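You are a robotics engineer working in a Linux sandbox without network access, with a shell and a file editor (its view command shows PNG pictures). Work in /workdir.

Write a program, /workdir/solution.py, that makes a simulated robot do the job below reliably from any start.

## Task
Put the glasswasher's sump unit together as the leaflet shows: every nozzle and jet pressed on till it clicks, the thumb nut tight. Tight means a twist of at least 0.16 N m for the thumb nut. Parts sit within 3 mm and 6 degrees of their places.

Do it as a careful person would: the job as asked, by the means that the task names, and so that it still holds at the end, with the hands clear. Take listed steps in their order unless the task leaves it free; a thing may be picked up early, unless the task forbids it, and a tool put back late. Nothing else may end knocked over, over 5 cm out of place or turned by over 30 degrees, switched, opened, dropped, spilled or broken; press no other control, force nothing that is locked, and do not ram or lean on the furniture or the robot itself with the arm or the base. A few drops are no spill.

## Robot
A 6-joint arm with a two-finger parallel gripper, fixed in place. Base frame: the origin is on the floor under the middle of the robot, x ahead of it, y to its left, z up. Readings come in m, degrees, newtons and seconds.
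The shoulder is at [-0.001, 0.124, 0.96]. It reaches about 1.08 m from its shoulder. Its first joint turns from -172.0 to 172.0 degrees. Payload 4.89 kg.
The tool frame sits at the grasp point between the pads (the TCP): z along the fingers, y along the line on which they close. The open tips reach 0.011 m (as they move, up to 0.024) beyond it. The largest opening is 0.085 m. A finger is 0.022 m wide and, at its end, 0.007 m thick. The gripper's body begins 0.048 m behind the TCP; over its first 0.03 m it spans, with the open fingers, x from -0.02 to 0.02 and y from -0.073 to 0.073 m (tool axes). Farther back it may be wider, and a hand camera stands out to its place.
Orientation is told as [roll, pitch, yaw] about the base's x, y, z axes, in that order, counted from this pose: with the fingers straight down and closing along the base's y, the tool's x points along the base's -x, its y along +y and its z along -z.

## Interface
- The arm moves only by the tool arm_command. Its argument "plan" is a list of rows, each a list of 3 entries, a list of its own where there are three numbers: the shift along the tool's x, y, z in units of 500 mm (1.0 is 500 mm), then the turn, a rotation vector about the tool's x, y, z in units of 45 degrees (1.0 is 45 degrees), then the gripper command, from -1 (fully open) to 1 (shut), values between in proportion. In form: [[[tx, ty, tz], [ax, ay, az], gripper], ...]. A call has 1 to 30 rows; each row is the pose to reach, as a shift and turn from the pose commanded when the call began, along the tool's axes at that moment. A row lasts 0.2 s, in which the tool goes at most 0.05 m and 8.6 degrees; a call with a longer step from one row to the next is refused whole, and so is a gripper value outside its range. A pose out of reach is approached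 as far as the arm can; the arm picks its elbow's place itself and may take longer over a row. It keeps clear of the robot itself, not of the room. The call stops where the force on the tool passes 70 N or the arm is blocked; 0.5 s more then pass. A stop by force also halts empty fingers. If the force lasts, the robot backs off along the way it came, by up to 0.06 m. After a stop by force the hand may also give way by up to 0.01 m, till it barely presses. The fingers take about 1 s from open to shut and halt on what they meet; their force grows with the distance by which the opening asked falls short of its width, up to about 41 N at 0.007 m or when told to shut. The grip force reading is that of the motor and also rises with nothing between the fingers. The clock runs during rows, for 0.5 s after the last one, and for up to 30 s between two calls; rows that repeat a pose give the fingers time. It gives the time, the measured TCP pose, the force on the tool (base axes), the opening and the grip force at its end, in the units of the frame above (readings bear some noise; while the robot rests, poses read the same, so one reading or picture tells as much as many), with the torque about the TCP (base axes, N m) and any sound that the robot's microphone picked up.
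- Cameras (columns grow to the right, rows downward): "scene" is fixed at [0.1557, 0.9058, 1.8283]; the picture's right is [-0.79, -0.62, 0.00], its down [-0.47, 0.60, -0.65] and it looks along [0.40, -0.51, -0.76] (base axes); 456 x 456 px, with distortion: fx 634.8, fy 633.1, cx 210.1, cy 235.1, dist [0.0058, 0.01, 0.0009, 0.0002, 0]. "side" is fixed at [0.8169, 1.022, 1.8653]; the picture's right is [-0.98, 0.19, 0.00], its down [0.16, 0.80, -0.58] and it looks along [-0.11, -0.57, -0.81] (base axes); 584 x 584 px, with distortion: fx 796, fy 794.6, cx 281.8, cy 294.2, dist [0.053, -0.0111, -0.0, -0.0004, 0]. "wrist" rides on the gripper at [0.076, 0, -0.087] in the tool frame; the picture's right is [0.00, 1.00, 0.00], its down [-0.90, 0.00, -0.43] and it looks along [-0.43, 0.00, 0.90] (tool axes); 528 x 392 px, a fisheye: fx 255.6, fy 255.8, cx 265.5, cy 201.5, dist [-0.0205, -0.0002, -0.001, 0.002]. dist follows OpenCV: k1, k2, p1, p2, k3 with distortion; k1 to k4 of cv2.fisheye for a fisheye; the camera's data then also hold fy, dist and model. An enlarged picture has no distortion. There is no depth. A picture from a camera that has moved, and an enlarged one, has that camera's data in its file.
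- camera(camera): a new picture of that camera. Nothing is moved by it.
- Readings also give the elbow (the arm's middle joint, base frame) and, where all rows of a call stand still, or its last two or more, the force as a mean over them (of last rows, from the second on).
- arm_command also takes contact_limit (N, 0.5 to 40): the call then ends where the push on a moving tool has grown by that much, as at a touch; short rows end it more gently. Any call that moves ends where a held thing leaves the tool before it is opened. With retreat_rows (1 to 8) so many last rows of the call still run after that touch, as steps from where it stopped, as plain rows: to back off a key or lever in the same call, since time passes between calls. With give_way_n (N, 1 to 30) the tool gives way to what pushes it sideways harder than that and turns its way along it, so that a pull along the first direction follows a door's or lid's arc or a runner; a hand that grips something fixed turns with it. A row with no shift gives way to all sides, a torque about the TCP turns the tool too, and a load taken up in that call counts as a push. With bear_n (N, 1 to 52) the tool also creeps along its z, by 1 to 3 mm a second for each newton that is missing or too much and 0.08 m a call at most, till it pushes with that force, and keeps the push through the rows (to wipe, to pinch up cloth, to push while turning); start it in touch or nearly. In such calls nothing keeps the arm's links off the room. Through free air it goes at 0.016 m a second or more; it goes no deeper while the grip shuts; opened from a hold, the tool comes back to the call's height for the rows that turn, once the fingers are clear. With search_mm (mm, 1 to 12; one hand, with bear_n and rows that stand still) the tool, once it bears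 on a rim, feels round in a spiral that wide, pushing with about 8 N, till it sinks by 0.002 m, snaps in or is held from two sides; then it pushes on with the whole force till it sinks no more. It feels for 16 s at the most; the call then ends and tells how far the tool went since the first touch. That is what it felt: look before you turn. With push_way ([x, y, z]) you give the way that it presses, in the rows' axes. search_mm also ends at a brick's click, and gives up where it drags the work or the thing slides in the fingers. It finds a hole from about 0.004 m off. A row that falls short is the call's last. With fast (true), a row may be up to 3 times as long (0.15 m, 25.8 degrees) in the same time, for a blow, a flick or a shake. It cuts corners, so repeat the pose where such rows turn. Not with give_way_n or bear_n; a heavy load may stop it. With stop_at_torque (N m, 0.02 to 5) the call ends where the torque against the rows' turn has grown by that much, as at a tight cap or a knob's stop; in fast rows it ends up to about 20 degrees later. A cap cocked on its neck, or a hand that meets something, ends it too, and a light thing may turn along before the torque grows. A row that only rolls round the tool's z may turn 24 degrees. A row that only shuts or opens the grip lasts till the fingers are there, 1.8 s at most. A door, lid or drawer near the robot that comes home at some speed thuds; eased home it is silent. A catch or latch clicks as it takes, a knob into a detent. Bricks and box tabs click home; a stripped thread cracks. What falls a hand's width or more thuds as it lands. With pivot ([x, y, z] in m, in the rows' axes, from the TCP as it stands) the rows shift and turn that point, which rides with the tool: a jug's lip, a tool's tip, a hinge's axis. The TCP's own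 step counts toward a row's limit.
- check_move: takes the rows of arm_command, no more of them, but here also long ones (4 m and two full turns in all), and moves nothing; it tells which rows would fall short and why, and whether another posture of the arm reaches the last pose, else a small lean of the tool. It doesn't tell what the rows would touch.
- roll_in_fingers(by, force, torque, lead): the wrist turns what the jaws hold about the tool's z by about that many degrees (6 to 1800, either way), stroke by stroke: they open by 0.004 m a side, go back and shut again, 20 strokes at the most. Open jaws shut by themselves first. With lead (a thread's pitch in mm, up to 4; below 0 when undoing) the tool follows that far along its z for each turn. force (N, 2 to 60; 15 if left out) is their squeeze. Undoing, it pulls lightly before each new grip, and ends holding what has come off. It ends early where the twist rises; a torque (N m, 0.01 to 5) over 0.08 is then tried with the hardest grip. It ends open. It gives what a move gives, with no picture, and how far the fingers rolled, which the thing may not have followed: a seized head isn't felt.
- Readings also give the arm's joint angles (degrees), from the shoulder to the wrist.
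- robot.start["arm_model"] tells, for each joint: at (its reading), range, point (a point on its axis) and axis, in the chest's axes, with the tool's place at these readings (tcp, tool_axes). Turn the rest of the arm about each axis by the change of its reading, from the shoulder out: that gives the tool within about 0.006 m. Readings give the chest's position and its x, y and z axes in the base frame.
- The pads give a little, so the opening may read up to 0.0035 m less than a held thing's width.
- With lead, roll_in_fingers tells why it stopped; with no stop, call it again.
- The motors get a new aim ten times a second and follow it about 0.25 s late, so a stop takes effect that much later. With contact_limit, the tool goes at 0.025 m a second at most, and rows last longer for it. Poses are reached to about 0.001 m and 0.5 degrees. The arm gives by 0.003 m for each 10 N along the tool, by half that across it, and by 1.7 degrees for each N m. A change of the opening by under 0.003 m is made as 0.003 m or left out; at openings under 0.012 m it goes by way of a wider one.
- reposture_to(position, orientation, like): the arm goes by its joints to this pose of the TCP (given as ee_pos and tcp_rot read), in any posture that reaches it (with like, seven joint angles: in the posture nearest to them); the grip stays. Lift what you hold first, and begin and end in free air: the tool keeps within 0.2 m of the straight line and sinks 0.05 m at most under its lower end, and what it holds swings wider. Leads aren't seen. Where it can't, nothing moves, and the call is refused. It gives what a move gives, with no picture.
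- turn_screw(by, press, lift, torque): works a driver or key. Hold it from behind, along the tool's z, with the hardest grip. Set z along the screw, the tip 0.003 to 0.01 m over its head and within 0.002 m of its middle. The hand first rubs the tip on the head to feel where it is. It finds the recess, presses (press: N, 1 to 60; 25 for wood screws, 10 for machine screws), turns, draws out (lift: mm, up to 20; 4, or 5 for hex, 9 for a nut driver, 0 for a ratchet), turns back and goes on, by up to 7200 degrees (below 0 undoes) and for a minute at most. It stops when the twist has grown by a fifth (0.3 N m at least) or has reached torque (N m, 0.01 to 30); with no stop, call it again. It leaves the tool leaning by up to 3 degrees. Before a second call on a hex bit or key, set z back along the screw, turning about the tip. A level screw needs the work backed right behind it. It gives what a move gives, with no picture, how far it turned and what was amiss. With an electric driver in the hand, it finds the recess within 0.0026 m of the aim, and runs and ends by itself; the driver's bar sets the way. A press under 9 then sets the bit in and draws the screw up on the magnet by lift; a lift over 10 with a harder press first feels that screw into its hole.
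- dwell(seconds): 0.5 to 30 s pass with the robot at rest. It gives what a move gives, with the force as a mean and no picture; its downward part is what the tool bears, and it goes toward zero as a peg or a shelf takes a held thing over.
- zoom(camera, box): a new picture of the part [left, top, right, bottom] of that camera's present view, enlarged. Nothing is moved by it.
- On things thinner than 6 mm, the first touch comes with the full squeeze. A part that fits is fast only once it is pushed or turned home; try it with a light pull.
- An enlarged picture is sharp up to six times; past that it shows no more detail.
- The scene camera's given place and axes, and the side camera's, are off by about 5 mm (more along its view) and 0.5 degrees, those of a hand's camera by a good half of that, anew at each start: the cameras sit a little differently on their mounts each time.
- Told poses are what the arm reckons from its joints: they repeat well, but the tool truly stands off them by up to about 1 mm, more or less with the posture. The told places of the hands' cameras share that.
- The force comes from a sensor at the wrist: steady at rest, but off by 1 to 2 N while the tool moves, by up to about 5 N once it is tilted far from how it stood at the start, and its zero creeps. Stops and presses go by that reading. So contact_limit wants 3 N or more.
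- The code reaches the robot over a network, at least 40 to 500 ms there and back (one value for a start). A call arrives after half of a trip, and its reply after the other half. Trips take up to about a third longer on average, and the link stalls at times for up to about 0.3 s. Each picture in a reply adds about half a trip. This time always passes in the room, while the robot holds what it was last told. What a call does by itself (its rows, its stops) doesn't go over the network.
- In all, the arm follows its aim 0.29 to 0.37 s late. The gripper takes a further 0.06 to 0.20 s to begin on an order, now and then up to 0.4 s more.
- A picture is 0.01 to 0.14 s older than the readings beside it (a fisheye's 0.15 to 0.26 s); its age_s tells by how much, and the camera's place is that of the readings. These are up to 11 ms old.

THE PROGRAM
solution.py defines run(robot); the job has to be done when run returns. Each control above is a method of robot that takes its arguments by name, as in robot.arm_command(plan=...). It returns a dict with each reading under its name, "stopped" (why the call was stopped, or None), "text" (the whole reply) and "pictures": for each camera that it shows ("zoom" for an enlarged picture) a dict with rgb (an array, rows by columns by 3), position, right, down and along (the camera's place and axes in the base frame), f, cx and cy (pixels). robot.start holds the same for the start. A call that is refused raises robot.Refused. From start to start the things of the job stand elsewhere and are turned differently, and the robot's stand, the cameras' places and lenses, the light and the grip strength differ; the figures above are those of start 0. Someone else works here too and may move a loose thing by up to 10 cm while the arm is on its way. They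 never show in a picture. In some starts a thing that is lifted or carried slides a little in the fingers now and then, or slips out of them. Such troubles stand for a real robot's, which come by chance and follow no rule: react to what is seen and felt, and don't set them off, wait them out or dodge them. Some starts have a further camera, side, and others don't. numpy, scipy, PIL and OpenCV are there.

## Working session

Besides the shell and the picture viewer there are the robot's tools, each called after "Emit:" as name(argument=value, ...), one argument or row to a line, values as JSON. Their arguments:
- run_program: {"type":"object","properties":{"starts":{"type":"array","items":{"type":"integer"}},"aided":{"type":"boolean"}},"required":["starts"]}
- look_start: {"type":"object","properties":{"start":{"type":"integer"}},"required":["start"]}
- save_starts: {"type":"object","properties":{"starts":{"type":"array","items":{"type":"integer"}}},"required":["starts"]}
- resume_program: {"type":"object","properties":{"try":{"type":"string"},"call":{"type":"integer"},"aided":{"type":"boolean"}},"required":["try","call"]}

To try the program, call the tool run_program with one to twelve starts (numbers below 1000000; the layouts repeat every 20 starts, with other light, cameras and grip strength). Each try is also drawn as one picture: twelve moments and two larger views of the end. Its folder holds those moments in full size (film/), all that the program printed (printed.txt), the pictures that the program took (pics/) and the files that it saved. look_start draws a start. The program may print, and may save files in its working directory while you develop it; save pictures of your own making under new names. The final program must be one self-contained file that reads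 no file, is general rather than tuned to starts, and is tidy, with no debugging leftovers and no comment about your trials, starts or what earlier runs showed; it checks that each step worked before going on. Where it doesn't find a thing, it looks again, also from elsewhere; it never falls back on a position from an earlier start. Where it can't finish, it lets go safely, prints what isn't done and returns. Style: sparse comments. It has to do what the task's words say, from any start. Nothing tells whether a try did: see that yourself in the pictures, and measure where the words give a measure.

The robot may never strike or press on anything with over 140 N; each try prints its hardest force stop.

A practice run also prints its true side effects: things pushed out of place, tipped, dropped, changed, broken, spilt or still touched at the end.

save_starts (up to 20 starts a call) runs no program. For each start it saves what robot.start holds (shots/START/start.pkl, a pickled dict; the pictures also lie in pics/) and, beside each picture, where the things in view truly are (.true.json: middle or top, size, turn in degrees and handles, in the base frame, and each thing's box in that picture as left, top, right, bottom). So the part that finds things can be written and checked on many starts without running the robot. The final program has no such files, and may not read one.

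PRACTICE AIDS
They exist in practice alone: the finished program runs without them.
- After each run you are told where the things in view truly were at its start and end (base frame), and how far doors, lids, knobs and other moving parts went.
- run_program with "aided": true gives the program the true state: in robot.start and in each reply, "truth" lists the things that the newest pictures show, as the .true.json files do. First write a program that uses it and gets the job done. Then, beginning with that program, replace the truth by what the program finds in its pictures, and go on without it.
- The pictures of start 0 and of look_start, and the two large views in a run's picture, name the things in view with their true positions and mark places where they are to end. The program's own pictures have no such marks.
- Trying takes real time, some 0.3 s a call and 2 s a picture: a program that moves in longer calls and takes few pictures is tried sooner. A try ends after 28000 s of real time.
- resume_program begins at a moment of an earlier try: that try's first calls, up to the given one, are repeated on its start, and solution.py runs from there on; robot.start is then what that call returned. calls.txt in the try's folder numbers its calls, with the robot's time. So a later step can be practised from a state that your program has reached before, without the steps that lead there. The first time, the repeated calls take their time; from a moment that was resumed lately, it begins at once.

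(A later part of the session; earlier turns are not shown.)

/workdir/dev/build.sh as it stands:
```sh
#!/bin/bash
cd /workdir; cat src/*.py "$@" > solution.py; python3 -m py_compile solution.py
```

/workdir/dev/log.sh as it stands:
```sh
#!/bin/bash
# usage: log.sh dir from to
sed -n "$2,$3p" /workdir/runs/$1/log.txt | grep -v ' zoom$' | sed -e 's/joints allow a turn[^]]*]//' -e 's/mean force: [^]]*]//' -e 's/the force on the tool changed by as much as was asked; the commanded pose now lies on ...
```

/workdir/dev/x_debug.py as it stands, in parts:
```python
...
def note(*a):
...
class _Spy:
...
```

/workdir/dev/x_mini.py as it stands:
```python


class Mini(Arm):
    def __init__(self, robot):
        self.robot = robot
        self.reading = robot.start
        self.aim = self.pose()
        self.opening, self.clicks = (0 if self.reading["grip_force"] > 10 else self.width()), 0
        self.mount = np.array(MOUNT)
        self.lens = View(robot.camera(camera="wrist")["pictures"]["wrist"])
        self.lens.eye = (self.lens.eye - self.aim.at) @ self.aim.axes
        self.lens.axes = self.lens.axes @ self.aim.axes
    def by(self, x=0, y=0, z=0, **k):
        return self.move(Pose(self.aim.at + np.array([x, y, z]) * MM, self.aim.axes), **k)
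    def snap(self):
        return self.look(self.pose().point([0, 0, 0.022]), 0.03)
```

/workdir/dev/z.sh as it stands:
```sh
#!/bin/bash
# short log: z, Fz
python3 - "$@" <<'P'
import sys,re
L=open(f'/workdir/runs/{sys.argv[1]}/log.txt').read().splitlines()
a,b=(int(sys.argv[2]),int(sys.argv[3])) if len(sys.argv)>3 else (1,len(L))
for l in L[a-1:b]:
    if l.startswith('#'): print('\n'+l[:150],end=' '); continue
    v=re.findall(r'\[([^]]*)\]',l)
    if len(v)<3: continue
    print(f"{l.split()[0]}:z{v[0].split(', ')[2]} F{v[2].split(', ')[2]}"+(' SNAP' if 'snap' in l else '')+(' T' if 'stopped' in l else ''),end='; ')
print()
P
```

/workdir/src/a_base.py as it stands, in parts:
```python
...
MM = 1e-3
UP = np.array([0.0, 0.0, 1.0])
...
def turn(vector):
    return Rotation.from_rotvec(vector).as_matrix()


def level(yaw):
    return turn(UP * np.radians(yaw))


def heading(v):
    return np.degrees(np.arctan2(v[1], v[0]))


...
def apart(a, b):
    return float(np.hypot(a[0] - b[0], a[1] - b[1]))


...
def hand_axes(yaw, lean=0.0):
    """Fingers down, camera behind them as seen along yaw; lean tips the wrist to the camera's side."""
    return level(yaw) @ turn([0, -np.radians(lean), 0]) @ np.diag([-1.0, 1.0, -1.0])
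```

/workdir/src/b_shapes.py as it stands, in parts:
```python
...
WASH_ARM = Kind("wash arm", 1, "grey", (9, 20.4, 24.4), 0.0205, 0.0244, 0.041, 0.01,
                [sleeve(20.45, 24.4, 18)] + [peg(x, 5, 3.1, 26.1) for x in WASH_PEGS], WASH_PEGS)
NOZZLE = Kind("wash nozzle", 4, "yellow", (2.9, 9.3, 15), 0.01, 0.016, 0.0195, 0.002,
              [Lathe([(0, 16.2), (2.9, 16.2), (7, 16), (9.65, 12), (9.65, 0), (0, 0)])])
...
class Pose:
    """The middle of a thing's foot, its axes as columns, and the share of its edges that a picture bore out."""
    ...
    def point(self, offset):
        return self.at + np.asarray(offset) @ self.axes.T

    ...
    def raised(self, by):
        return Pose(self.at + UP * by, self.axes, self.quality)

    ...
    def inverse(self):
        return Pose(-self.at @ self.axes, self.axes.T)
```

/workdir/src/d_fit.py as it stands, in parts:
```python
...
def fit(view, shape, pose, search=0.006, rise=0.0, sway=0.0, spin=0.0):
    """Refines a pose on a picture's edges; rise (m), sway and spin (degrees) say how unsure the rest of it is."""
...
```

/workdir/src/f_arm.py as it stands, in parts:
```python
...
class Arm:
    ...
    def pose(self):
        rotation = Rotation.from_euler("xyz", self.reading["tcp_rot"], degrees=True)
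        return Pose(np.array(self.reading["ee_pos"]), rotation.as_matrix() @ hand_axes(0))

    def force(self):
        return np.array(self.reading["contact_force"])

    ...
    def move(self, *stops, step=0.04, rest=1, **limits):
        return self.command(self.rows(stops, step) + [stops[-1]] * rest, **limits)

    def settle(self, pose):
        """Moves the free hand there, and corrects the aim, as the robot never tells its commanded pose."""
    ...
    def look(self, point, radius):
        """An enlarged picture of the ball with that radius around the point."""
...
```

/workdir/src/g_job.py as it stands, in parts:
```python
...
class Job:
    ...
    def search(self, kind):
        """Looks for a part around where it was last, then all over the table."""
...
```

```bash
cd /workdir && cat > dev/x_e.py <<'EOF'
MOUNT=[0.0013487072394326913, -0.0015069755183722275, 0.00046861686424129966, 0.0056367594594755694, -0.005136800718184727, 0.0009168003327366841]
def run(robot):
    arm=Mini(_Spy(robot))
    hub=np.array([0.7042,0.1367,0.8009]); st={"yaw":92.5}
    def chk(h):
        g=arm.pose()@h
        s=fit(arm.look(g.point(UP*0.008),0.024),NOZZLE.shape,g,0.005,rise=0.002,sway=8)
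        return arm.pose().inverse()@s
    def peg():
        c=Pose(hub,level(st["yaw"]))
        s=fit(arm.look(c.point([0.115,0,0.026]),0.028),[WASH_ARM.shape[4]],c,0.018,rise=0.0003)
        p=s.point([0.115,0,0.026]); st["yaw"]=heading(p-hub); return p,s.quality
    held=chk(Pose(np.array([0,0,0.0263]),np.diag([-1.,1,-1])))
    def trial(spin,tl,dx,dy):
        nonlocal held
        c=Pose(hub,level(st["yaw"])); ax=hand_axes(st["yaw"]+spin)
        arm.move(Pose(c.point([0.115,0,0.075])+level(st["yaw"]+spin)[:,0]*0.03,ax))
        p,q=peg(); c=level(st["yaw"])
        if q<0.6: return False
        foot=Pose(p+c@[dx*MM,dy*MM,0.003],c@turn([0,np.radians(tl),0])@level(spin))
        home=foot@held.inverse()
        arm.settle(home)
        out=[]
        for d in (6,12,18,24):
            arm.move(Pose(home.at-np.array([0.1*max(d-10,0),0,d])*MM,home.axes),step=0.002,rest=2)
            out.append((((arm.pose()@held).at-p)@c*1000).round(1).tolist()+[round(arm.force()[2])])
        note(spin,str(tl),str(dx),str(dy),"yaw %.1f r %.1f"%(st["yaw"],apart(p,hub)*1000),out[0][:2],out[1],out[2][2:],out[3], "excess %.1f"%(-out[3][2]-0.125*out[3][3]-7.3),arm.clicks)
        arm.move(home.raised(0.02),step=0.004,rest=0)
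        return True
    T=[(-180,4.5,dx,dy) for dx,dy in [(0.8,0),(0,0),(1.6,0),(-0.8,0),(2.4,0),(0.8,0.7),(0.8,-0.7),(0.8,1.4),(0.8,-1.4),(1.6,0.7),(1.6,-0.7),(0,0.7),(0,-0.7),(3.2,0),(-1.6,0)]]
    T+=[(-180,t,dx,0) for t in (0,2,7,10) for dx in (-0.2,0.8,1.8)]
    for t in T:
        if not trial(*t): break
    note("held",chk(held),held)
EOF
dev/build.sh dev/x_debug.py dev/x_mini.py dev/x_e.py
```

```text
(no output)
```

Emit:
resume_program(
  try="015_start21",
  call=210,
)

```text
start 21: the program ran to its end; ended at 633 s after 182 calls; force stops 0; side effects: arms wash2 is still touched; picture: runs/022_start21/film.png
truly, at the start (base frame, m): sump plate middle [0.704, 0.136, 0.799], turned -88.0 degrees; fine filter middle [0.825, -0.094, 0.744], turned -90.0 degrees; scrap strainer middle [0.825, -0.168, 0.746], turned -90.0 degrees; overflow pipe middle [0.819, -0.232, 0.751], turned -90.0 degrees; bearing ring middle [0.821, 0.35, 0.736], turned -89.0 degrees; wash arm middle [0.733, 0.482, 0.739], turned -179.0 degrees; spacer bush middle [0.552, 0.225, 0.728], turned -87.0 degrees; rinse arm middle [0.734, 0.415, 0.737], turned -179.0 degrees; bearing ring middle [0.746, 0.349, 0.736], turned -89.0 degrees; wash nozzle middle [0.547, -0.154, 0.728], turned 168.0 degrees; wash nozzle middle [0.552, 0.024, 0.728], turned -147.0 degrees; wash nozzle middle [0.547, -0.328, 0.728], turned -59.0 degrees; wash nozzle middle [0.918, -0.295, 0.728], turned -159.0 degrees; rinse jet middle [0.604, -0.331, 0.728], turned 2.0 degrees; rinse jet middle [0.815, -0.358, 0.728], turned 174.0 degrees; rinse jet middle [0.533, -0.015, 0.728], turned -177.0 degrees
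truly, at the end (base frame, m): sump plate middle [0.704, 0.137, 0.799], turned -88.0 degrees; fine filter middle [0.825, -0.094, 0.744], turned -90.0 degrees; scrap strainer middle [0.825, -0.168, 0.746], turned -90.0 degrees; overflow pipe middle [0.819, -0.232, 0.751], turned -90.0 degrees; bearing ring middle [0.821, 0.35, 0.736], turned -89.0 degrees; wash arm middle [0.704, 0.136, 0.813], turned 97.0 degrees; spacer bush middle [0.552, 0.225, 0.728], turned -87.0 degrees; rinse arm middle [0.734, 0.415, 0.737], turned -179.0 degrees; wash nozzle middle [0.697, 0.195, 0.826], turned 173.0 degrees; wash nozzle middle [0.712, 0.076, 0.826], turned 179.0 degrees; wash nozzle middle [0.677, 0.217, 0.861], turned -94.0 degrees; wash nozzle middle [0.718, 0.022, 0.826], turned -122.0 degrees; rinse jet middle [0.604, -0.331, 0.728], turned 2.0 degrees; rinse jet middle [0.815, -0.358, 0.728], turned 174.0 degrees; rinse jet middle [0.533, -0.015, 0.728], turned -177.0 degrees; rinse jet middle [0.917, -0.246, 0.728], turned -14.0 degrees
```

```bash
cd /workdir && grep '^#' runs/022_start21/log.txt | sed 's/, / /g'
```

```text
# -180 4.5 0.8 0 yaw 92.6 r 116.0 [0.8 -0.3] [0.8 -0.5 -7.3 2] [-10.0 9] [0.4 -0.3 -11.7 18] excess 2.1 0
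# -180 4.5 0 0 yaw 93.2 r 115.7 [0.1 -0.5] [0.8 -0.4 -7.3 3] [-10.0 9] [0.8 -0.3 -11.9 18] excess 2.4 0
# -180 4.5 1.6 0 yaw 93.7 r 114.3 [1.6 0.3] [2.2 -0.2 -7.6 4] [-10.2 10] [2.2 -0.2 -12.0 19] excess 2.3 0
# -180 4.5 -0.8 0 yaw 94.1 r 114.6 [-0.8 0.2] [0.3 -0.2 -7.6 3] [-10.3 9] [0.3 -0.2 -12.8 17] excess 3.4 0
# -180 4.5 2.4 0 yaw 94.5 r 115.2 [2.3 -0.0] [2.2 -0.6 -7.8 3] [-10.6 10] [1.0 -0.4 -12.0 18] excess 2.5 0
# -180 4.5 0.8 0.7 yaw 94.7 r 116.3 [0.7 0.9] [0.9 0.1 -7.2 4] [-8.9 14] [0.6 -0.5 -10.0 23] excess -0.2 0
# -180 4.5 0.8 -0.7 yaw 98.1 r 114.0 [0.8 -1.0] [1.4 -0.5 -7.7 2] [-10.7 10] [2.0 -0.7 -12.4 18] excess 2.9 0
# -180 4.5 0.8 1.4 yaw 98.3 r 114.1 [0.6 1.0] [0.8 0.9 -7.5 3] [-8.8 12] [0.6 0.4 -10.2 22] excess 0.1 0
# -180 4.5 0.8 -1.4 yaw 101.8 r 114.9 [0.6 -1.2] [0.8 -1.7 -7.6 3] [-9.4 12] [1.0 -2.1 -10.8 21] excess 0.9 0
# -180 4.5 1.6 0.7 yaw 99.9 r 113.9 [1.9 1.0] [2.3 0.8 -8.3 3] [-10.9 9] [1.9 0.9 -12.6 18] excess 3.0 0
# -180 4.5 1.6 -0.7 yaw 100.8 r 115.7 [1.6 -0.7] [1.8 -0.8 -9.0 1] [-10.8 8] [1.2 -1.4 -12.7 17] excess 3.3 0
# -180 4.5 0 0.7 yaw 100.9 r 116.2 [-0.0 0.4] [0.7 0.3 -7.8 3] [-10.7 9] [0.5 0.7 -12.8 17] excess 3.4 0
# -180 4.5 0 -0.7 yaw 101.6 r 114.5 [0.1 -1.2] [0.5 -0.9 -7.9 3] [-10.9 10] [1.2 -1.4 -12.9 18] excess 3.4 0
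# -180 4.5 3.2 0 yaw 101.6 r 114.8 [3.1 -0.4] [3.1 0.0 -8.3 3] [-9.8 12] [5.0 0.6 -13.9 15] excess 4.7 0
# -180 4.5 -1.6 0 yaw 102.0 r 115.9 [-1.8 -0.0] [-1.5 -0.2 -8.1 3] [-9.5 13] [-1.3 -0.9 -10.6 21] excess 0.7 0
# -180 0 -0.2 0 yaw 102.5 r 114.1 [-0.4 -0.6] [-0.2 0.5 -8.2 2] [-9.7 12] [-1.4 -0.7 -12.2 20] excess 2.4 0
# -180 0 0.8 0 yaw 103.1 r 115.1 [0.4 -0.4] [1.3 0.7 -9.2 0] [-12.5 7] [1.4 -0.0 -14.5 15] excess 5.3 0
# -180 0 1.8 0 yaw 103.8 r 115.3 [1.4 -0.2] [1.5 -0.4 -9.0 1] [-12.2 6] [1.2 -0.1 -14.5 14] excess 5.5 0
# -180 2 -0.2 0 yaw 104.2 r 116.1 [-0.3 -0.2] [0.1 0.7 -9.3 1] [-12.1 6] [0.4 0.4 -14.4 14] excess 5.4 0
# -180 2 0.8 0 yaw 104.6 r 114.1 [0.5 0.4] [0.5 -0.1 -8.9 0] [-12.6 7] [1.6 0.0 -14.2 14] excess 5.1 0
# -180 2 1.8 0 yaw 105.2 r 115.0 [1.2 -0.1] [1.5 0.1 -9.1 1] [-11.7 6] [1.8 -0.5 -12.9 16] excess 3.6 0
# -180 7 -0.2 0 yaw 108.5 r 114.9 [-0.2 0.1] [-0.2 -0.1 -9.1 0] [-15.0 0] [-0.0 0.4 -17.1 9] excess 8.7 0
# held q=0.46 at=[-0.7 0.0 24.1] d=[-0.9 -0.0 -2.0] r=[0.1 2.1 -0.0]
```

```bash
cd /workdir && for s in 44 46; do n=$(grep -n "held up" runs/021_start$s/log.txt | head -1 | cut -d: -f1); dev/log.sh 021_start$s $((n-3)) $((n+16)) 260 | grep -v "^[0-9]* mv.*w=85"; echo; done; grep -n "^# held" runs/021_start4[046]/log.txt | awk '{print}' | sed 's/, / /g' | python3 -c "
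import sys,re
for l in sys.stdin:
    d=re.findall(r'\[([^]]*)\]',l); a=[abs(float(x)) for x in d[1].split()]; r=[abs(float(x)) for x in d[2].split()]; q=float(re.search(r'q=([\d.]+)',l)[1])
    if max(a)>1.3 or max(r)>1.2 or q<0.5: print(l.strip()[9:])"
```

```text
238 mv 7 lim=4 t=459 [440.3 368.5 753.6] [0.1 -0.1 0.0] F [-0.5 0.4 0.5] M [-0.01 -0.07 0.02] w=40.3 | 
239 mv 1 t=461 [440.3 368.5 753.7] [0.1 -0.1 0.0] F [-0.3 0.5 0.5] M [-0.03 -0.04 0.02] w=25.9 |  
240 mv 3 t=462 [439.9 368.5 793.2] [0.1 -0.1 0.0] F [0.2 -0.3 0.0] M [0.06 0.05 0.01] w=0.0 |  stopped in row 3: the held thing left the tool; the commanded pose is now the measured one
# RETRY the hand was held up on its way
241 mv 3 t=464 [439.6 368.5 813.2] [0.1 -0.1 0.0] F [-0.2 0.1 -0.3] M [0.0 -0.01 -0.01] w=0.0 | 
242 mv 13 t=468 [596.9 128.8 935.4] [0.3 -0.2 -9.3] F [-0.5 0.8 0.3] M [-0.1 -0.05 0.02] w=0.0 | 
# RETRY the spacer bush slipped out
243 mv 3 t=470 [596.9 128.8 955.9] [0.2 -0.3 -9.3] F [-0.5 0.1 -0.6] M [0.02 -0.06 0.01] w=0.0 | 
# ---- spacer bush
# scan [('rinse arm' [0.57 0.429 0.726]) ('spacer bush' [0.44 0.369 0.726]) ('bearing ring' [0.655 0.362 0.734]) ('spacer bush' [0.603 0.214 0.742])]
# grasp 0 [6.0 0.0 27.0] 2.6
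246 mv 12 t=479 [608.6 213.9 811.9] [0.1 -0.1 0.0] F [-0.1 -0.1 0.5] M [0.04 -0.02 0.01] w=40.3 | 
# seen q=0.12 at=[610.2 205.9 742.1] d=[7.6 -7.9 -0.0] r=[0.0 0.0 -0.0]
# RETRY the spacer bush isn't where it was
248 mv 3 t=481 [608.0 213.8 832.2] [0.1 -0.1 0.0] F [-0.1 0.3 0.1] M [0.0 0.0 -0.01] w=40.3 | 
# ---- spacer bush
# grasp 0 [0.0 0.0 27.0] 4.9

145 mv 1 t=242 [434.6 53.1 745.6] [-0.1 -0.3 -9.9] F [-0.2 -0.5 0.6] M [0.1 -0.02 0.0] w=19.6 |  
146 mv 3 t=244 [434.1 53.4 785.8] [-0.1 -0.3 -9.9] F [-0.3 -0.5 -0.2] M [0.07 -0.03 -0.02] w=19.6 | 
147 mv 18 t=246 [479.6 99.0 882.6] [-0.3 0.3 14.3] F [-0.3 -0.3 0.2] M [0.02 -0.03 0.01] w=0.0 |  heard: thud stopped in row 7: the held thing left the tool; the commanded pose is now the measured one
# RETRY the hand was held up on its way
148 mv 3 t=247 [479.5 99.0 902.3] [-0.3 0.2 14.3] F [0.0 0.0 0.0] M [0.01 0.01 -0.02] w=0.0 | 
149 mv 12 t=250 [620.9 242.4 882.4] [-0.2 -0.5 90.1] F [-0.6 0.4 0.7] M [-0.06 -0.07 0.0] w=0.0 | 
# RETRY the wash nozzle slipped out
150 mv 3 t=251 [620.1 241.9 902.4] [-0.2 -0.5 90.1] F [-0.8 0.2 -0.4] M [-0.01 -0.11 -0.02] w=0.0 | 
# ---- wash nozzle
# grasp 0 [0.0 0.0 26.0] 18.9
151 mv 28 t=258 [587.0 -81.0 796.0] [0.0 0.0 -80.0] F [-0.2 0.4 0.4] M [-0.06 -0.02 0.01] w=34.0 | 
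# seen q=0.68 at=[587.0 -81.5 725.5] d=[0.2 -0.3 0.0] r=[-0.0 0.0 0.0]
153 mv 4 t=260 [586.8 -81.1 771.9] [0.0 0.0 -80.0] F [0.0 -0.1 0.9] M [0.02 0.01 0.01] w=34.0 | 
154 mv 8 lim=4 t=262 [587.6 -81.6 752.3] [0.0 0.0 -80.0] F [-0.2 -0.1 0.8] M [0.0 -0.02 0.01] w=34.0 | 
155 mv 1 t=263 [587.4 -81.5 751.4] [0.0 0.0 -80.0] F [-0.2 0.3 0.8] M [-0.04 -0.02 0.01] w=19.6 |  
156 mv 3 t=265 [587.1 -81.6 791.8] [0.0 0.0 -80.0] F [-0.1 0.0 -0.1] M [0.0 0.02 -0.01] w=19.6 | 
157 mv 15 t=268 [620.8 180.8 882.4] [0.0 0.0 -89.5] F [-0.4 -0.1 0.2] M [0.03 -0.06 0.01] w=19.6 | 
# held q=0.74 at=[0.1 -0.1 25.6] d=[0.0 -0.1 -0.3] r=[-0.2 -0.0 -0.0]

start40/log.txt:69:# held q=0.45 at=[-0.2 0.0 40.1] d=[-1.0 0.0 -0.0] r=[0.1 -0.6 0.0]
start40/log.txt:139:# held q=0.53 at=[3.2 -0.0 34.6] d=[3.1 -0.0 1.8] r=[-0.2 1.0 -0.6]
start40/log.txt:191:# held q=0.38 at=[-1.7 -0.9 36.8] d=[-4.9 -0.9 2.2] r=[1.9 -1.6 -0.3]
start40/log.txt:381:# held q=0.54 at=[-0.5 0.3 24.0] d=[-0.6 0.1 -2.1] r=[-0.7 0.2 -0.0]
start44/log.txt:44:# held q=0.41 at=[12.3 -0.1 46.0] d=[-0.0 -0.1 0.1] r=[-0.1 0.8 0.0]
start44/log.txt:152:# held q=0.53 at=[0.7 0.2 34.9] d=[0.5 0.2 2.3] r=[-0.6 -0.4 -1.5]
start46/log.txt:232:# held q=0.50 at=[-2.1 -0.5 23.7] d=[-2.2 -0.4 -1.8] r=[0.6 -0.2 0.0]
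```

```bash
cd /workdir && n=$(grep -n "met something" runs/021_start46/log.txt | head -1 | cut -d: -f1); dev/log.sh 021_start46 $((n-7)) $((n+1)) 200; grep "^# scan\|RETRY" runs/021_start46/log.txt | sed 's/, / /g' | tail -22 | head -16 | cut -c1-250; n=$(grep -n "didn't get" runs/021_start49/log.txt | head -1 | cut -d: -f1); dev/log.sh 021_start49 $((n-9)) $((n)) 200; grep -B2 "didn't get" runs/021_start49/log.txt | grep -o "w=[0-9.]*" | tr '\n' ' '; n=$(grep -n "didn't go" runs/021_start40/log.txt | head -1 | cut -d: -f1); dev/z.sh 021_start40 $((n-52)) $((n+10)) | tr '\n' ' ' | cut -c1-1500
```

```text
# grasp 0 [3.0 0.0 26.0] 3.0
338 mv 27 t=693 [484.5 -155.2 796.4] [0.0 -0.2 -180.0] F [-0.4 -0.2 0.7] M [0.03 -0.04 0.01] w=28.8 | 
# seen q=0.70 at=[488.1 -154.5 725.6] d=[0.3 0.8 0.0] r=[0.0 0.0 0.0]
340 mv 5 t=695 [485.1 -155.3 772.9] [0.0 -0.2 -180.0] F [-0.6 0.1 0.3] M [0.0 -0.08 0.01] w=28.8 | 
341 mv 2 t=696 [484.5 -154.6 772.1] [0.0 -0.1 -180.0] F [-0.6 -0.1 0.8] M [0.02 -0.06 0.02] w=28.8 | 
342 mv 8 lim=4 t=698 [485.4 -154.3 758.7] [0.0 -0.2 -180.0] F [-0.3 0.2 2.1] M [0.01 0.03 -0.01] w=28.8 |  stopped in row 7: TOUCH
# RETRY the fingers met something
343 mv 3 t=700 [485.6 -154.1 778.1] [0.0 -0.1 -180.0] F [0.0 0.3 0.0] M [-0.04 0.01 -0.01] w=28.8 | 
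# RETRY the hand was held up on its way
# RETRY the wash nozzle slipped out
# scan [('thumb nut' [0.652 -0.157 0.726]) ('spacer bush' [0.621 0.036 0.742]) ('spacer bush' [0.621 0.107 0.742])]
# scan [('wash nozzle' [0.458 0.088 0.72]) ('rinse jet' [0.488 -0.155 0.726]) ('rinse jet' [0.487 -0.213 0.726]) ('thumb nut' [0.652 -0.157 0.726]) ('spacer bush' [0.655 0.055 0.742])]
# RETRY there is no room to take the spacer bush
# RETRY the spacer bush isn't where it was
# RETRY there is no room to take the spacer bush
# RETRY the fingers met something
# RETRY the fingers met something
# scan [('rinse jet' [0.674 0.152 0.742]) ('scrap strainer' [0.699 0.112 0.742])]
# RETRY there is no room to take the rinse jet
# scan [('rinse jet' [0.676 0.151 0.742])]
# RETRY there is no room to take the rinse jet
# scan [('rinse jet' [0.675 0.151 0.742]) ('scrap strainer' [0.699 0.112 0.742])]
# RETRY there is no room to take the rinse jet
# scan [('rinse jet' [0.676 0.151 0.742])]
120 mv 14 t=205 [541.1 -156.2 805.9] [0.0 -0.1 -30.1] F [0.1 0.0 1.0] M [0.01 0.02 -0.01] w=33.3 | 
# seen q=0.45 at=[542.1 -156.1 726.2] d=[0.3 0.5 0.1] r=[0.0 -0.0 -0.0]
122 mv 4 t=206 [541.2 -155.4 781.7] [0.1 -0.2 -30.1] F [-0.2 -0.3 0.3] M [0.05 -0.02 0.03] w=33.3 | 
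123 mv 2 t=207 [541.4 -156.6 781.7] [0.1 -0.2 -30.1] F [-0.1 -0.1 0.5] M [0.01 -0.01 -0.01] w=33.3 | 
124 mv 2 t=208 [542.4 -155.9 781.5] [0.1 -0.1 -30.1] F [-0.2 -0.3 0.0] M [0.05 -0.01 -0.01] w=33.3 | 
125 mv 8 lim=4 t=211 [542.5 -156.2 761.3] [0.1 -0.1 -30.1] F [0.1 -0.5 0.7] M [0.09 0.02 0.01] w=33.3 | 
126 mv 1 t=212 [542.9 -156.4 765.7] [-0.2 0.2 -30.1] F [-1.8 -1.4 10.3] M [0.04 -0.02 0.0] w=0.0 |  
127 mv 1 t=214 [542.9 -156.4 765.8] [-0.2 0.1 -30.1] F [-0.4 -0.3 0.1] M [0.04 -0.04 0.01] w=33.9 |  
# RETRY the fingers didn't get the wash nozzle
w=0.0 w=33.9 w=17.3 w=33.6 w=0.0 w=33.9 w=0.0 w=33.9 w=0.0 w=33.9 w=0.0 w=33.9 103:z758.5 F0.2; 104:z797.6 F-1.7; 105:z940.3 F-1.0;  # held q=0.53 at=[3.2, -0.0, 34.6] d=[3.1, -0.0, 1.8] r=[-0.2, 1.0, -0.6]  # seat q=0.93 at=[665.9, 240.6, 719.8] d=[-0.1, 0.1, -0.0] r=[0.0, 0.0, 0.0] 108:z932.0 F-0.7; 109:z916.2 F-0.2; 110:z904.0 F0.9 T;  # left 68.6 111:z906.7 F-0.9; 112:z904.0 F0.8 T;  # left 68.6 113:z906.3 F-1.1; 114:z903.8 F-1.1 T;  # left 68.4 115:z906.6 F-1.9; 116:z902.1 F-0.4 T;  # left 66.7 117:z905.8 F-0.9; 118:z902.4 F-0.4 T;  # left 67.0 119:z905.6 F-1.3; 120:z902.2 F-0.8 T;  # left 66.8 121:z905.4 F-1.0; 122:z893.5 F-1.4 T;  # left 58.1 123:z896.4 F-2.2; 124:z896.8 F-1.3 T;  # left 61.4 125:z899.3 F-3.0; 126:z896.9 F-2.2 T;  # left 61.5 127:z901.0 F-0.9; 128:z900.0 F-2.0 T;  # left 64.6 129:z903.8 F-1.3; 130:z900.5 F-0.7 T;  # left 65.1 131:z903.7 F-0.8; 132:z891.7 F0.5 T;  # left 56.3 133:z894.5 F-1.1; 134:z895.5 F-1.8 T;  # left 60.1 135:z897.8 F-2.7; 136:z896.1 F-1.2 T;  # left 60.7 137:z899.4 F-1.9; 138:z928.4 F-1.4;  # RETRY the wash arm didn't go on 139:z948.1 F-1.2; 140:z943.6 F-1.3;  # held q=0.38 at=[-1.7, -0.9, 36.8] d=[-4.9, -0.9, 2.2] r=[1.9, -1.6, -0.3]  # seat q=0.88 at=[666.0, 240.4, 719.8] d=[-0.0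, -0.0, 0.0] r=[0.0, 0.0, 0.0] 143:z935.8 F-0.9; 144:z919.7 F-0.7; 145:z915.0 F-1.1 T;  # left 77.4  
```

```bash
cd /workdir && ls && wc -l src/*.py dev/*.py && cat src/a_base.py src/b_shapes.py
```

```text
__pycache__
dev
pics
runs
shots
solution.py
src
start0
   55 src/a_base.py
  173 src/b_shapes.py
   64 src/c_view.py
  127 src/d_fit.py
  134 src/e_room.py
  103 src/e_spot.py
  157 src/f_arm.py
  513 src/g_job.py
   41 dev/base.py
   37 dev/geo.py
   28 dev/lib.py
   10 dev/pics.py
   42 dev/prof.py
   13 dev/sheet.py
   21 dev/t.py
   42 dev/t2.py
   14 dev/t_grasp.py
   18 dev/t_survey.py
   19 dev/truth.py
   31 dev/vis.py
   40 dev/x_debug.py
   34 dev/x_e.py
   16 dev/x_mini.py
   24 dev/x_pos.py
   16 dev/x_probe.py
   25 dev/x_survey.py
 1797 total
"""Assembles the glasswasher's sump unit in the order of its leaflet."""
from copy import copy
from dataclasses import dataclass

import cv2
import numpy as np
from scipy import ndimage
from scipy.optimize import least_squares
from scipy.spatial.transform import Rotation

MM = 1e-3
UP = np.array([0.0, 0.0, 1.0])


class Failed(Exception):
    """A step that can't be finished."""


class Retry(Exception):
    """A step that has to begin again with a new look."""


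def unit(v):
    return v / np.maximum(np.linalg.norm(v, axis=-1, keepdims=True), 1e-12)


def turn(vector):
    return Rotation.from_rotvec(vector).as_matrix()


def level(yaw):
    return turn(UP * np.radians(yaw))


def heading(v):
    return np.degrees(np.arctan2(v[1], v[0]))


def wrap(angle, period=360):
    return (angle + period / 2) % period - period / 2


def apart(a, b):
    return float(np.hypot(a[0] - b[0], a[1] - b[1]))


def tilt(axes):
    return float(np.degrees(np.arccos(np.clip(axes[2, 2], -1, 1))))


def hand_axes(yaw, lean=0.0):
    """Fingers down, camera behind them as seen along yaw; lean tips the wrist to the camera's side."""
    return level(yaw) @ turn([0, -np.radians(lean), 0]) @ np.diag([-1.0, 1.0, -1.0])


class Lathe:
    """A solid of revolution: its outline as (radius, height) in mm, about an upright axis at (x, y)."""

    def __init__(self, profile, x=0.0, y=0.0, lowest=0.0):
        self.profile = np.array(profile, float) * MM
        self.origin = np.array([x, y, 0.0]) * MM
        self.lowest = lowest * MM
        cells = np.round(self.profile * 1e4).astype(np.int32)
        body = np.zeros(cells.max(0)[::-1] + 3, np.uint8)
        cv2.fillPoly(body, [cells + [0, 1]], 1)
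        self.body = cv2.erode(body, np.ones((3, 3)))

    def moved(self, offset):
        other = copy(self)
        other.origin = self.origin + offset
        return other

    def edges(self, eye):
        """Points and tangents of the rims and flanks that are visible from eye."""
        eye = eye - self.origin
        points, tangents = [], []
        for r, z in self.profile:
            if r > 0:
                a = np.linspace(0, 2 * np.pi, int(np.clip(r / MM * 6, 24, 56)), endpoint=False)
                points.append(np.c_[r * np.cos(a), r * np.sin(a), z + 0 * a])
                tangents.append(np.c_[-np.sin(a), np.cos(a), 0 * a])
        for (r0, z0), (r1, z1) in zip(self.profile, self.profile[1:]):
            if z0 - z1 > 3.5 * MM:
                cosine = (r0 + (r1 - r0) * (eye[2] - z0) / (z1 - z0)) / max(np.hypot(*eye[:2]), 1e-9)
                for side in (-1, 1) if abs(cosine) < 0.8 else ():
                    a = np.arctan2(eye[1], eye[0]) + side * np.arccos(cosine)
                    ends = np.outer([r0, r1], [np.cos(a), np.sin(a), 0]) + np.outer([z0, z1], UP)
                    line = np.linspace(*ends, int((z0 - z1) / MM) + 2)[1:-1]
                    points.append(line)
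                    tangents.append(np.tile(unit(ends[1] - ends[0]), (len(line), 1)))
        points, tangents = np.vstack(points), np.vstack(tangents)
        way = points[:, None] + unit(eye - points)[:, None] * np.geomspace(0.5 * MM, 0.1, 48)[:, None]
        rows = np.clip(way[..., 2] * 1e4 + 1.5, 0, self.body.shape[0] - 1).astype(int)
        columns = np.clip(np.hypot(way[..., 0], way[..., 1]) * 1e4 + 0.5, 0, self.body.shape[1] - 1).astype(int)
        visible = ~self.body[rows, columns].any(1) & (points[:, 2] >= self.lowest)
        return points[visible] + self.origin, tangents[visible]


def sleeve(radius, height, lowest=0.0):
    return Lathe([(8.5, 1.2), (8.5, height - 1.25), (9.75, height), (radius - 0.65, height),
                  (radius, height - 0.65), (radius, 0.65)], lowest=lowest)


def peg(x, radius, hole, top):
    return Lathe([(0, top), (hole, top), (radius, top - 1.25), (radius, top - 8), (0, top - 8)], x, lowest=top - 2)


def socket(hole, bore, seat):
    return Lathe([(0, 22), (hole, 22), (bore, 22), (bore, 33.7), (bore + 2, 35.8), (bore + 4.1, 35.6),
                  (bore + 4.5, 18), (0, 18)], *seat[:2] / MM, lowest=20)


PLATE_HALF = (0.105, 0.14)
PLATE_TOP, SOCKET_FLOOR, SOCKET_RIM, SHOULDER, SHAFT_END, SPINDLE_TOP = 0.022, 0.022, 0.036, 0.076, 0.146, 0.158
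FILTER_SEAT, PIPE_SEAT = np.array([-0.05, 0.085, 0.0]), np.array([-0.05, -0.085, 0.0])
FILTER_SOCKET, PIPE_SOCKET = [socket(20.3, 25.6, FILTER_SEAT)], [socket(11.4, 16.6, PIPE_SEAT)]
SPINDLE = [Lathe([(0, 157.6), (3.6, 157.6), (5, 155.8), (5, 146), (6.5, 146), (8, 144.4), (8, 76), (0, 76)],
                 lowest=122)]
PLATE = FILTER_SOCKET + PIPE_SOCKET + SPINDLE
WASH_PEGS, RINSE_PEGS = (-115, -60, 60, 115), (-108, -55, 55, 108)
TRAY_FLOOR, TRAY_RIM, RAIL_TOP = 0.006, 0.015, 0.014
LEAFLET_HALF, LEAFLET_SLOPE = (0.15, 0.21), 52


@dataclass(frozen=True, eq=False)
class Kind:
    """A kind of part. Its colour shows on face, a ring given by two radii and a height in mm.
    The fingers take it where it is width wide, with their tips hold_at above its foot."""
    name: str
    count: int
    colour: str
    face: tuple
    radius: float
    height: float
    width: float
    hold_at: float
    shape: list
    pegs: tuple = ()


PIPE = Kind("overflow pipe", 1, "pitch", (0, 12.5, 50), 0.016, 0.05, 0.032, 0.022,
            [Lathe([(12.5, 0), (12.5, 48.8), (14.8, 50), (16, 47.8), (16, 2)], lowest=1)])
FILTER = Kind("fine filter", 1, "blue", (21.7, 25, 36), 0.025, 0.036, 0.05, 0.018,
              [Lathe([(21.7, 0), (21.7, 34.6), (22.9, 36), (24.95, 35.3), (25, 1.5)], lowest=1)])
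STRAINER = Kind("scrap strainer", 1, "dotted", (6, 25, 26), 0.025, 0.04, 0.012, 0.028,
                [Lathe([(0, 40), (4.8, 40), (6, 38.8), (6, 26), (25, 26), (25, 24), (21, 23), (21, 0), (0, 0)],
                       lowest=25)])
RING = Kind("bearing ring", 2, "white", (9, 16, 5), 0.016, 0.005, 0.032, -0.003, [sleeve(16, 5)])
WASH_ARM = Kind("wash arm", 1, "grey", (9, 20.4, 24.4), 0.0205, 0.0244, 0.041, 0.01,
                [sleeve(20.45, 24.4, 18)] + [peg(x, 5, 3.1, 26.1) for x in WASH_PEGS], WASH_PEGS)
NOZZLE = Kind("wash nozzle", 4, "yellow", (2.9, 9.3, 15), 0.01, 0.016, 0.0195, 0.002,
              [Lathe([(0, 16.2), (2.9, 16.2), (7, 16), (9.65, 12), (9.65, 0), (0, 0)])])
BUSH = Kind("spacer bush", 1, "brass", (9, 13, 16), 0.013, 0.016, 0.026, 0.003, [sleeve(12.95, 16)])
RINSE_ARM = Kind("rinse arm", 1, "white", (9, 15.5, 20), 0.0155, 0.02, 0.031, 0.004,
                 [sleeve(15.5, 20, 14)] + [peg(x, 3.5, 1.6, 22.1) for x in RINSE_PEGS], RINSE_PEGS)
NUT = Kind("thumb nut", 1, "black", (0, 16.4, 19), 0.017, 0.02, 0.033, 0.004,
           [Lathe([(0, 20), (14, 20), (16.6, 16.9), (16.6, 0), (0, 0)])])
JET = Kind("rinse jet", 4, "red", (1.4, 7, 15), 0.0075, 0.016, 0.0145, 0.002,
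           [Lathe([(0, 16.2), (1.4, 16.2), (4.5, 16), (7.2, 12), (7.2, 0), (0, 0)])])
KINDS = (PIPE, FILTER, STRAINER, RING, WASH_ARM, NOZZLE, BUSH, RINSE_ARM, NUT, JET)


@dataclass(frozen=True, eq=False)
class Seat:
    """Where a part goes, in the axes of its carrier (None for the plate).
    The guide is the socket, spindle or peg that takes it, and begins mouth above the seat.
    Till it is pressed or screwed home, the part stands proud of the seat.
    An arm tips on the spindle by sag degrees when one of its pegs is pushed."""
    kind: Kind
    carrier: Kind
    offset: np.ndarray
    mouth: float
    guide: list
    proud: float = 0.0
    yaw: float = 0.0
    sag: float = 0.0


def on_spindle(kind, height, **more):
    return Seat(kind, None, UP * height, SPINDLE_TOP - height, SPINDLE, **more)


def on_pegs(kind, arm, height, sag):
    return [Seat(kind, arm, np.array([arm.pegs[k] * MM, 0, height]), 0.008, [arm.shape[k + 1]], proud=0.008,
                 sag=sag * np.sign(arm.pegs[k])) for k in (1, 2, 0, 3)]


LEAFLET = [Seat(PIPE, None, PIPE_SEAT + UP * SOCKET_FLOOR, 0.014, PIPE_SOCKET),
           Seat(FILTER, None, FILTER_SEAT + UP * SOCKET_FLOOR, 0.014, FILTER_SOCKET),
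           Seat(STRAINER, FILTER, UP * 0.012, 0.024, FILTER.shape),
           on_spindle(RING, SHOULDER),
           on_spindle(WASH_ARM, 0.081, yaw=90),
           *on_pegs(NOZZLE, WASH_ARM, 0.018, 4.5),
           on_spindle(BUSH, 0.105),
           on_spindle(RINSE_ARM, 0.121),
           on_spindle(RING, 0.141),
           on_spindle(NUT, SHAFT_END, proud=0.008),
           *on_pegs(JET, RINSE_ARM, 0.014, 2.0)]
THREAD_PITCH, NUT_TORQUE, HARDEST_PRESS = 0.0015, 0.28, 52


@dataclass(eq=False)
class Pose:
    """The middle of a thing's foot, its axes as columns, and the share of its edges that a picture bore out."""
    at: np.ndarray
    axes: np.ndarray
    quality: float = 0.0

    def point(self, offset):
        return self.at + np.asarray(offset) @ self.axes.T

    def shifted(self, offset):
        return Pose(self.point(offset), self.axes, self.quality)

    def raised(self, by):
        return Pose(self.at + UP * by, self.axes, self.quality)

    def at_height(self, z):
        return self.raised(z - self.at[2])

    def swung(self, pivot, yaw):
        return Pose(pivot + level(yaw) @ (self.at - pivot), level(yaw) @ self.axes, self.quality)

    def __matmul__(self, other):
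        return Pose(self.point(other.at), self.axes @ other.axes, other.quality)

    def inverse(self):
        return Pose(-self.at @ self.axes, self.axes.T)
```

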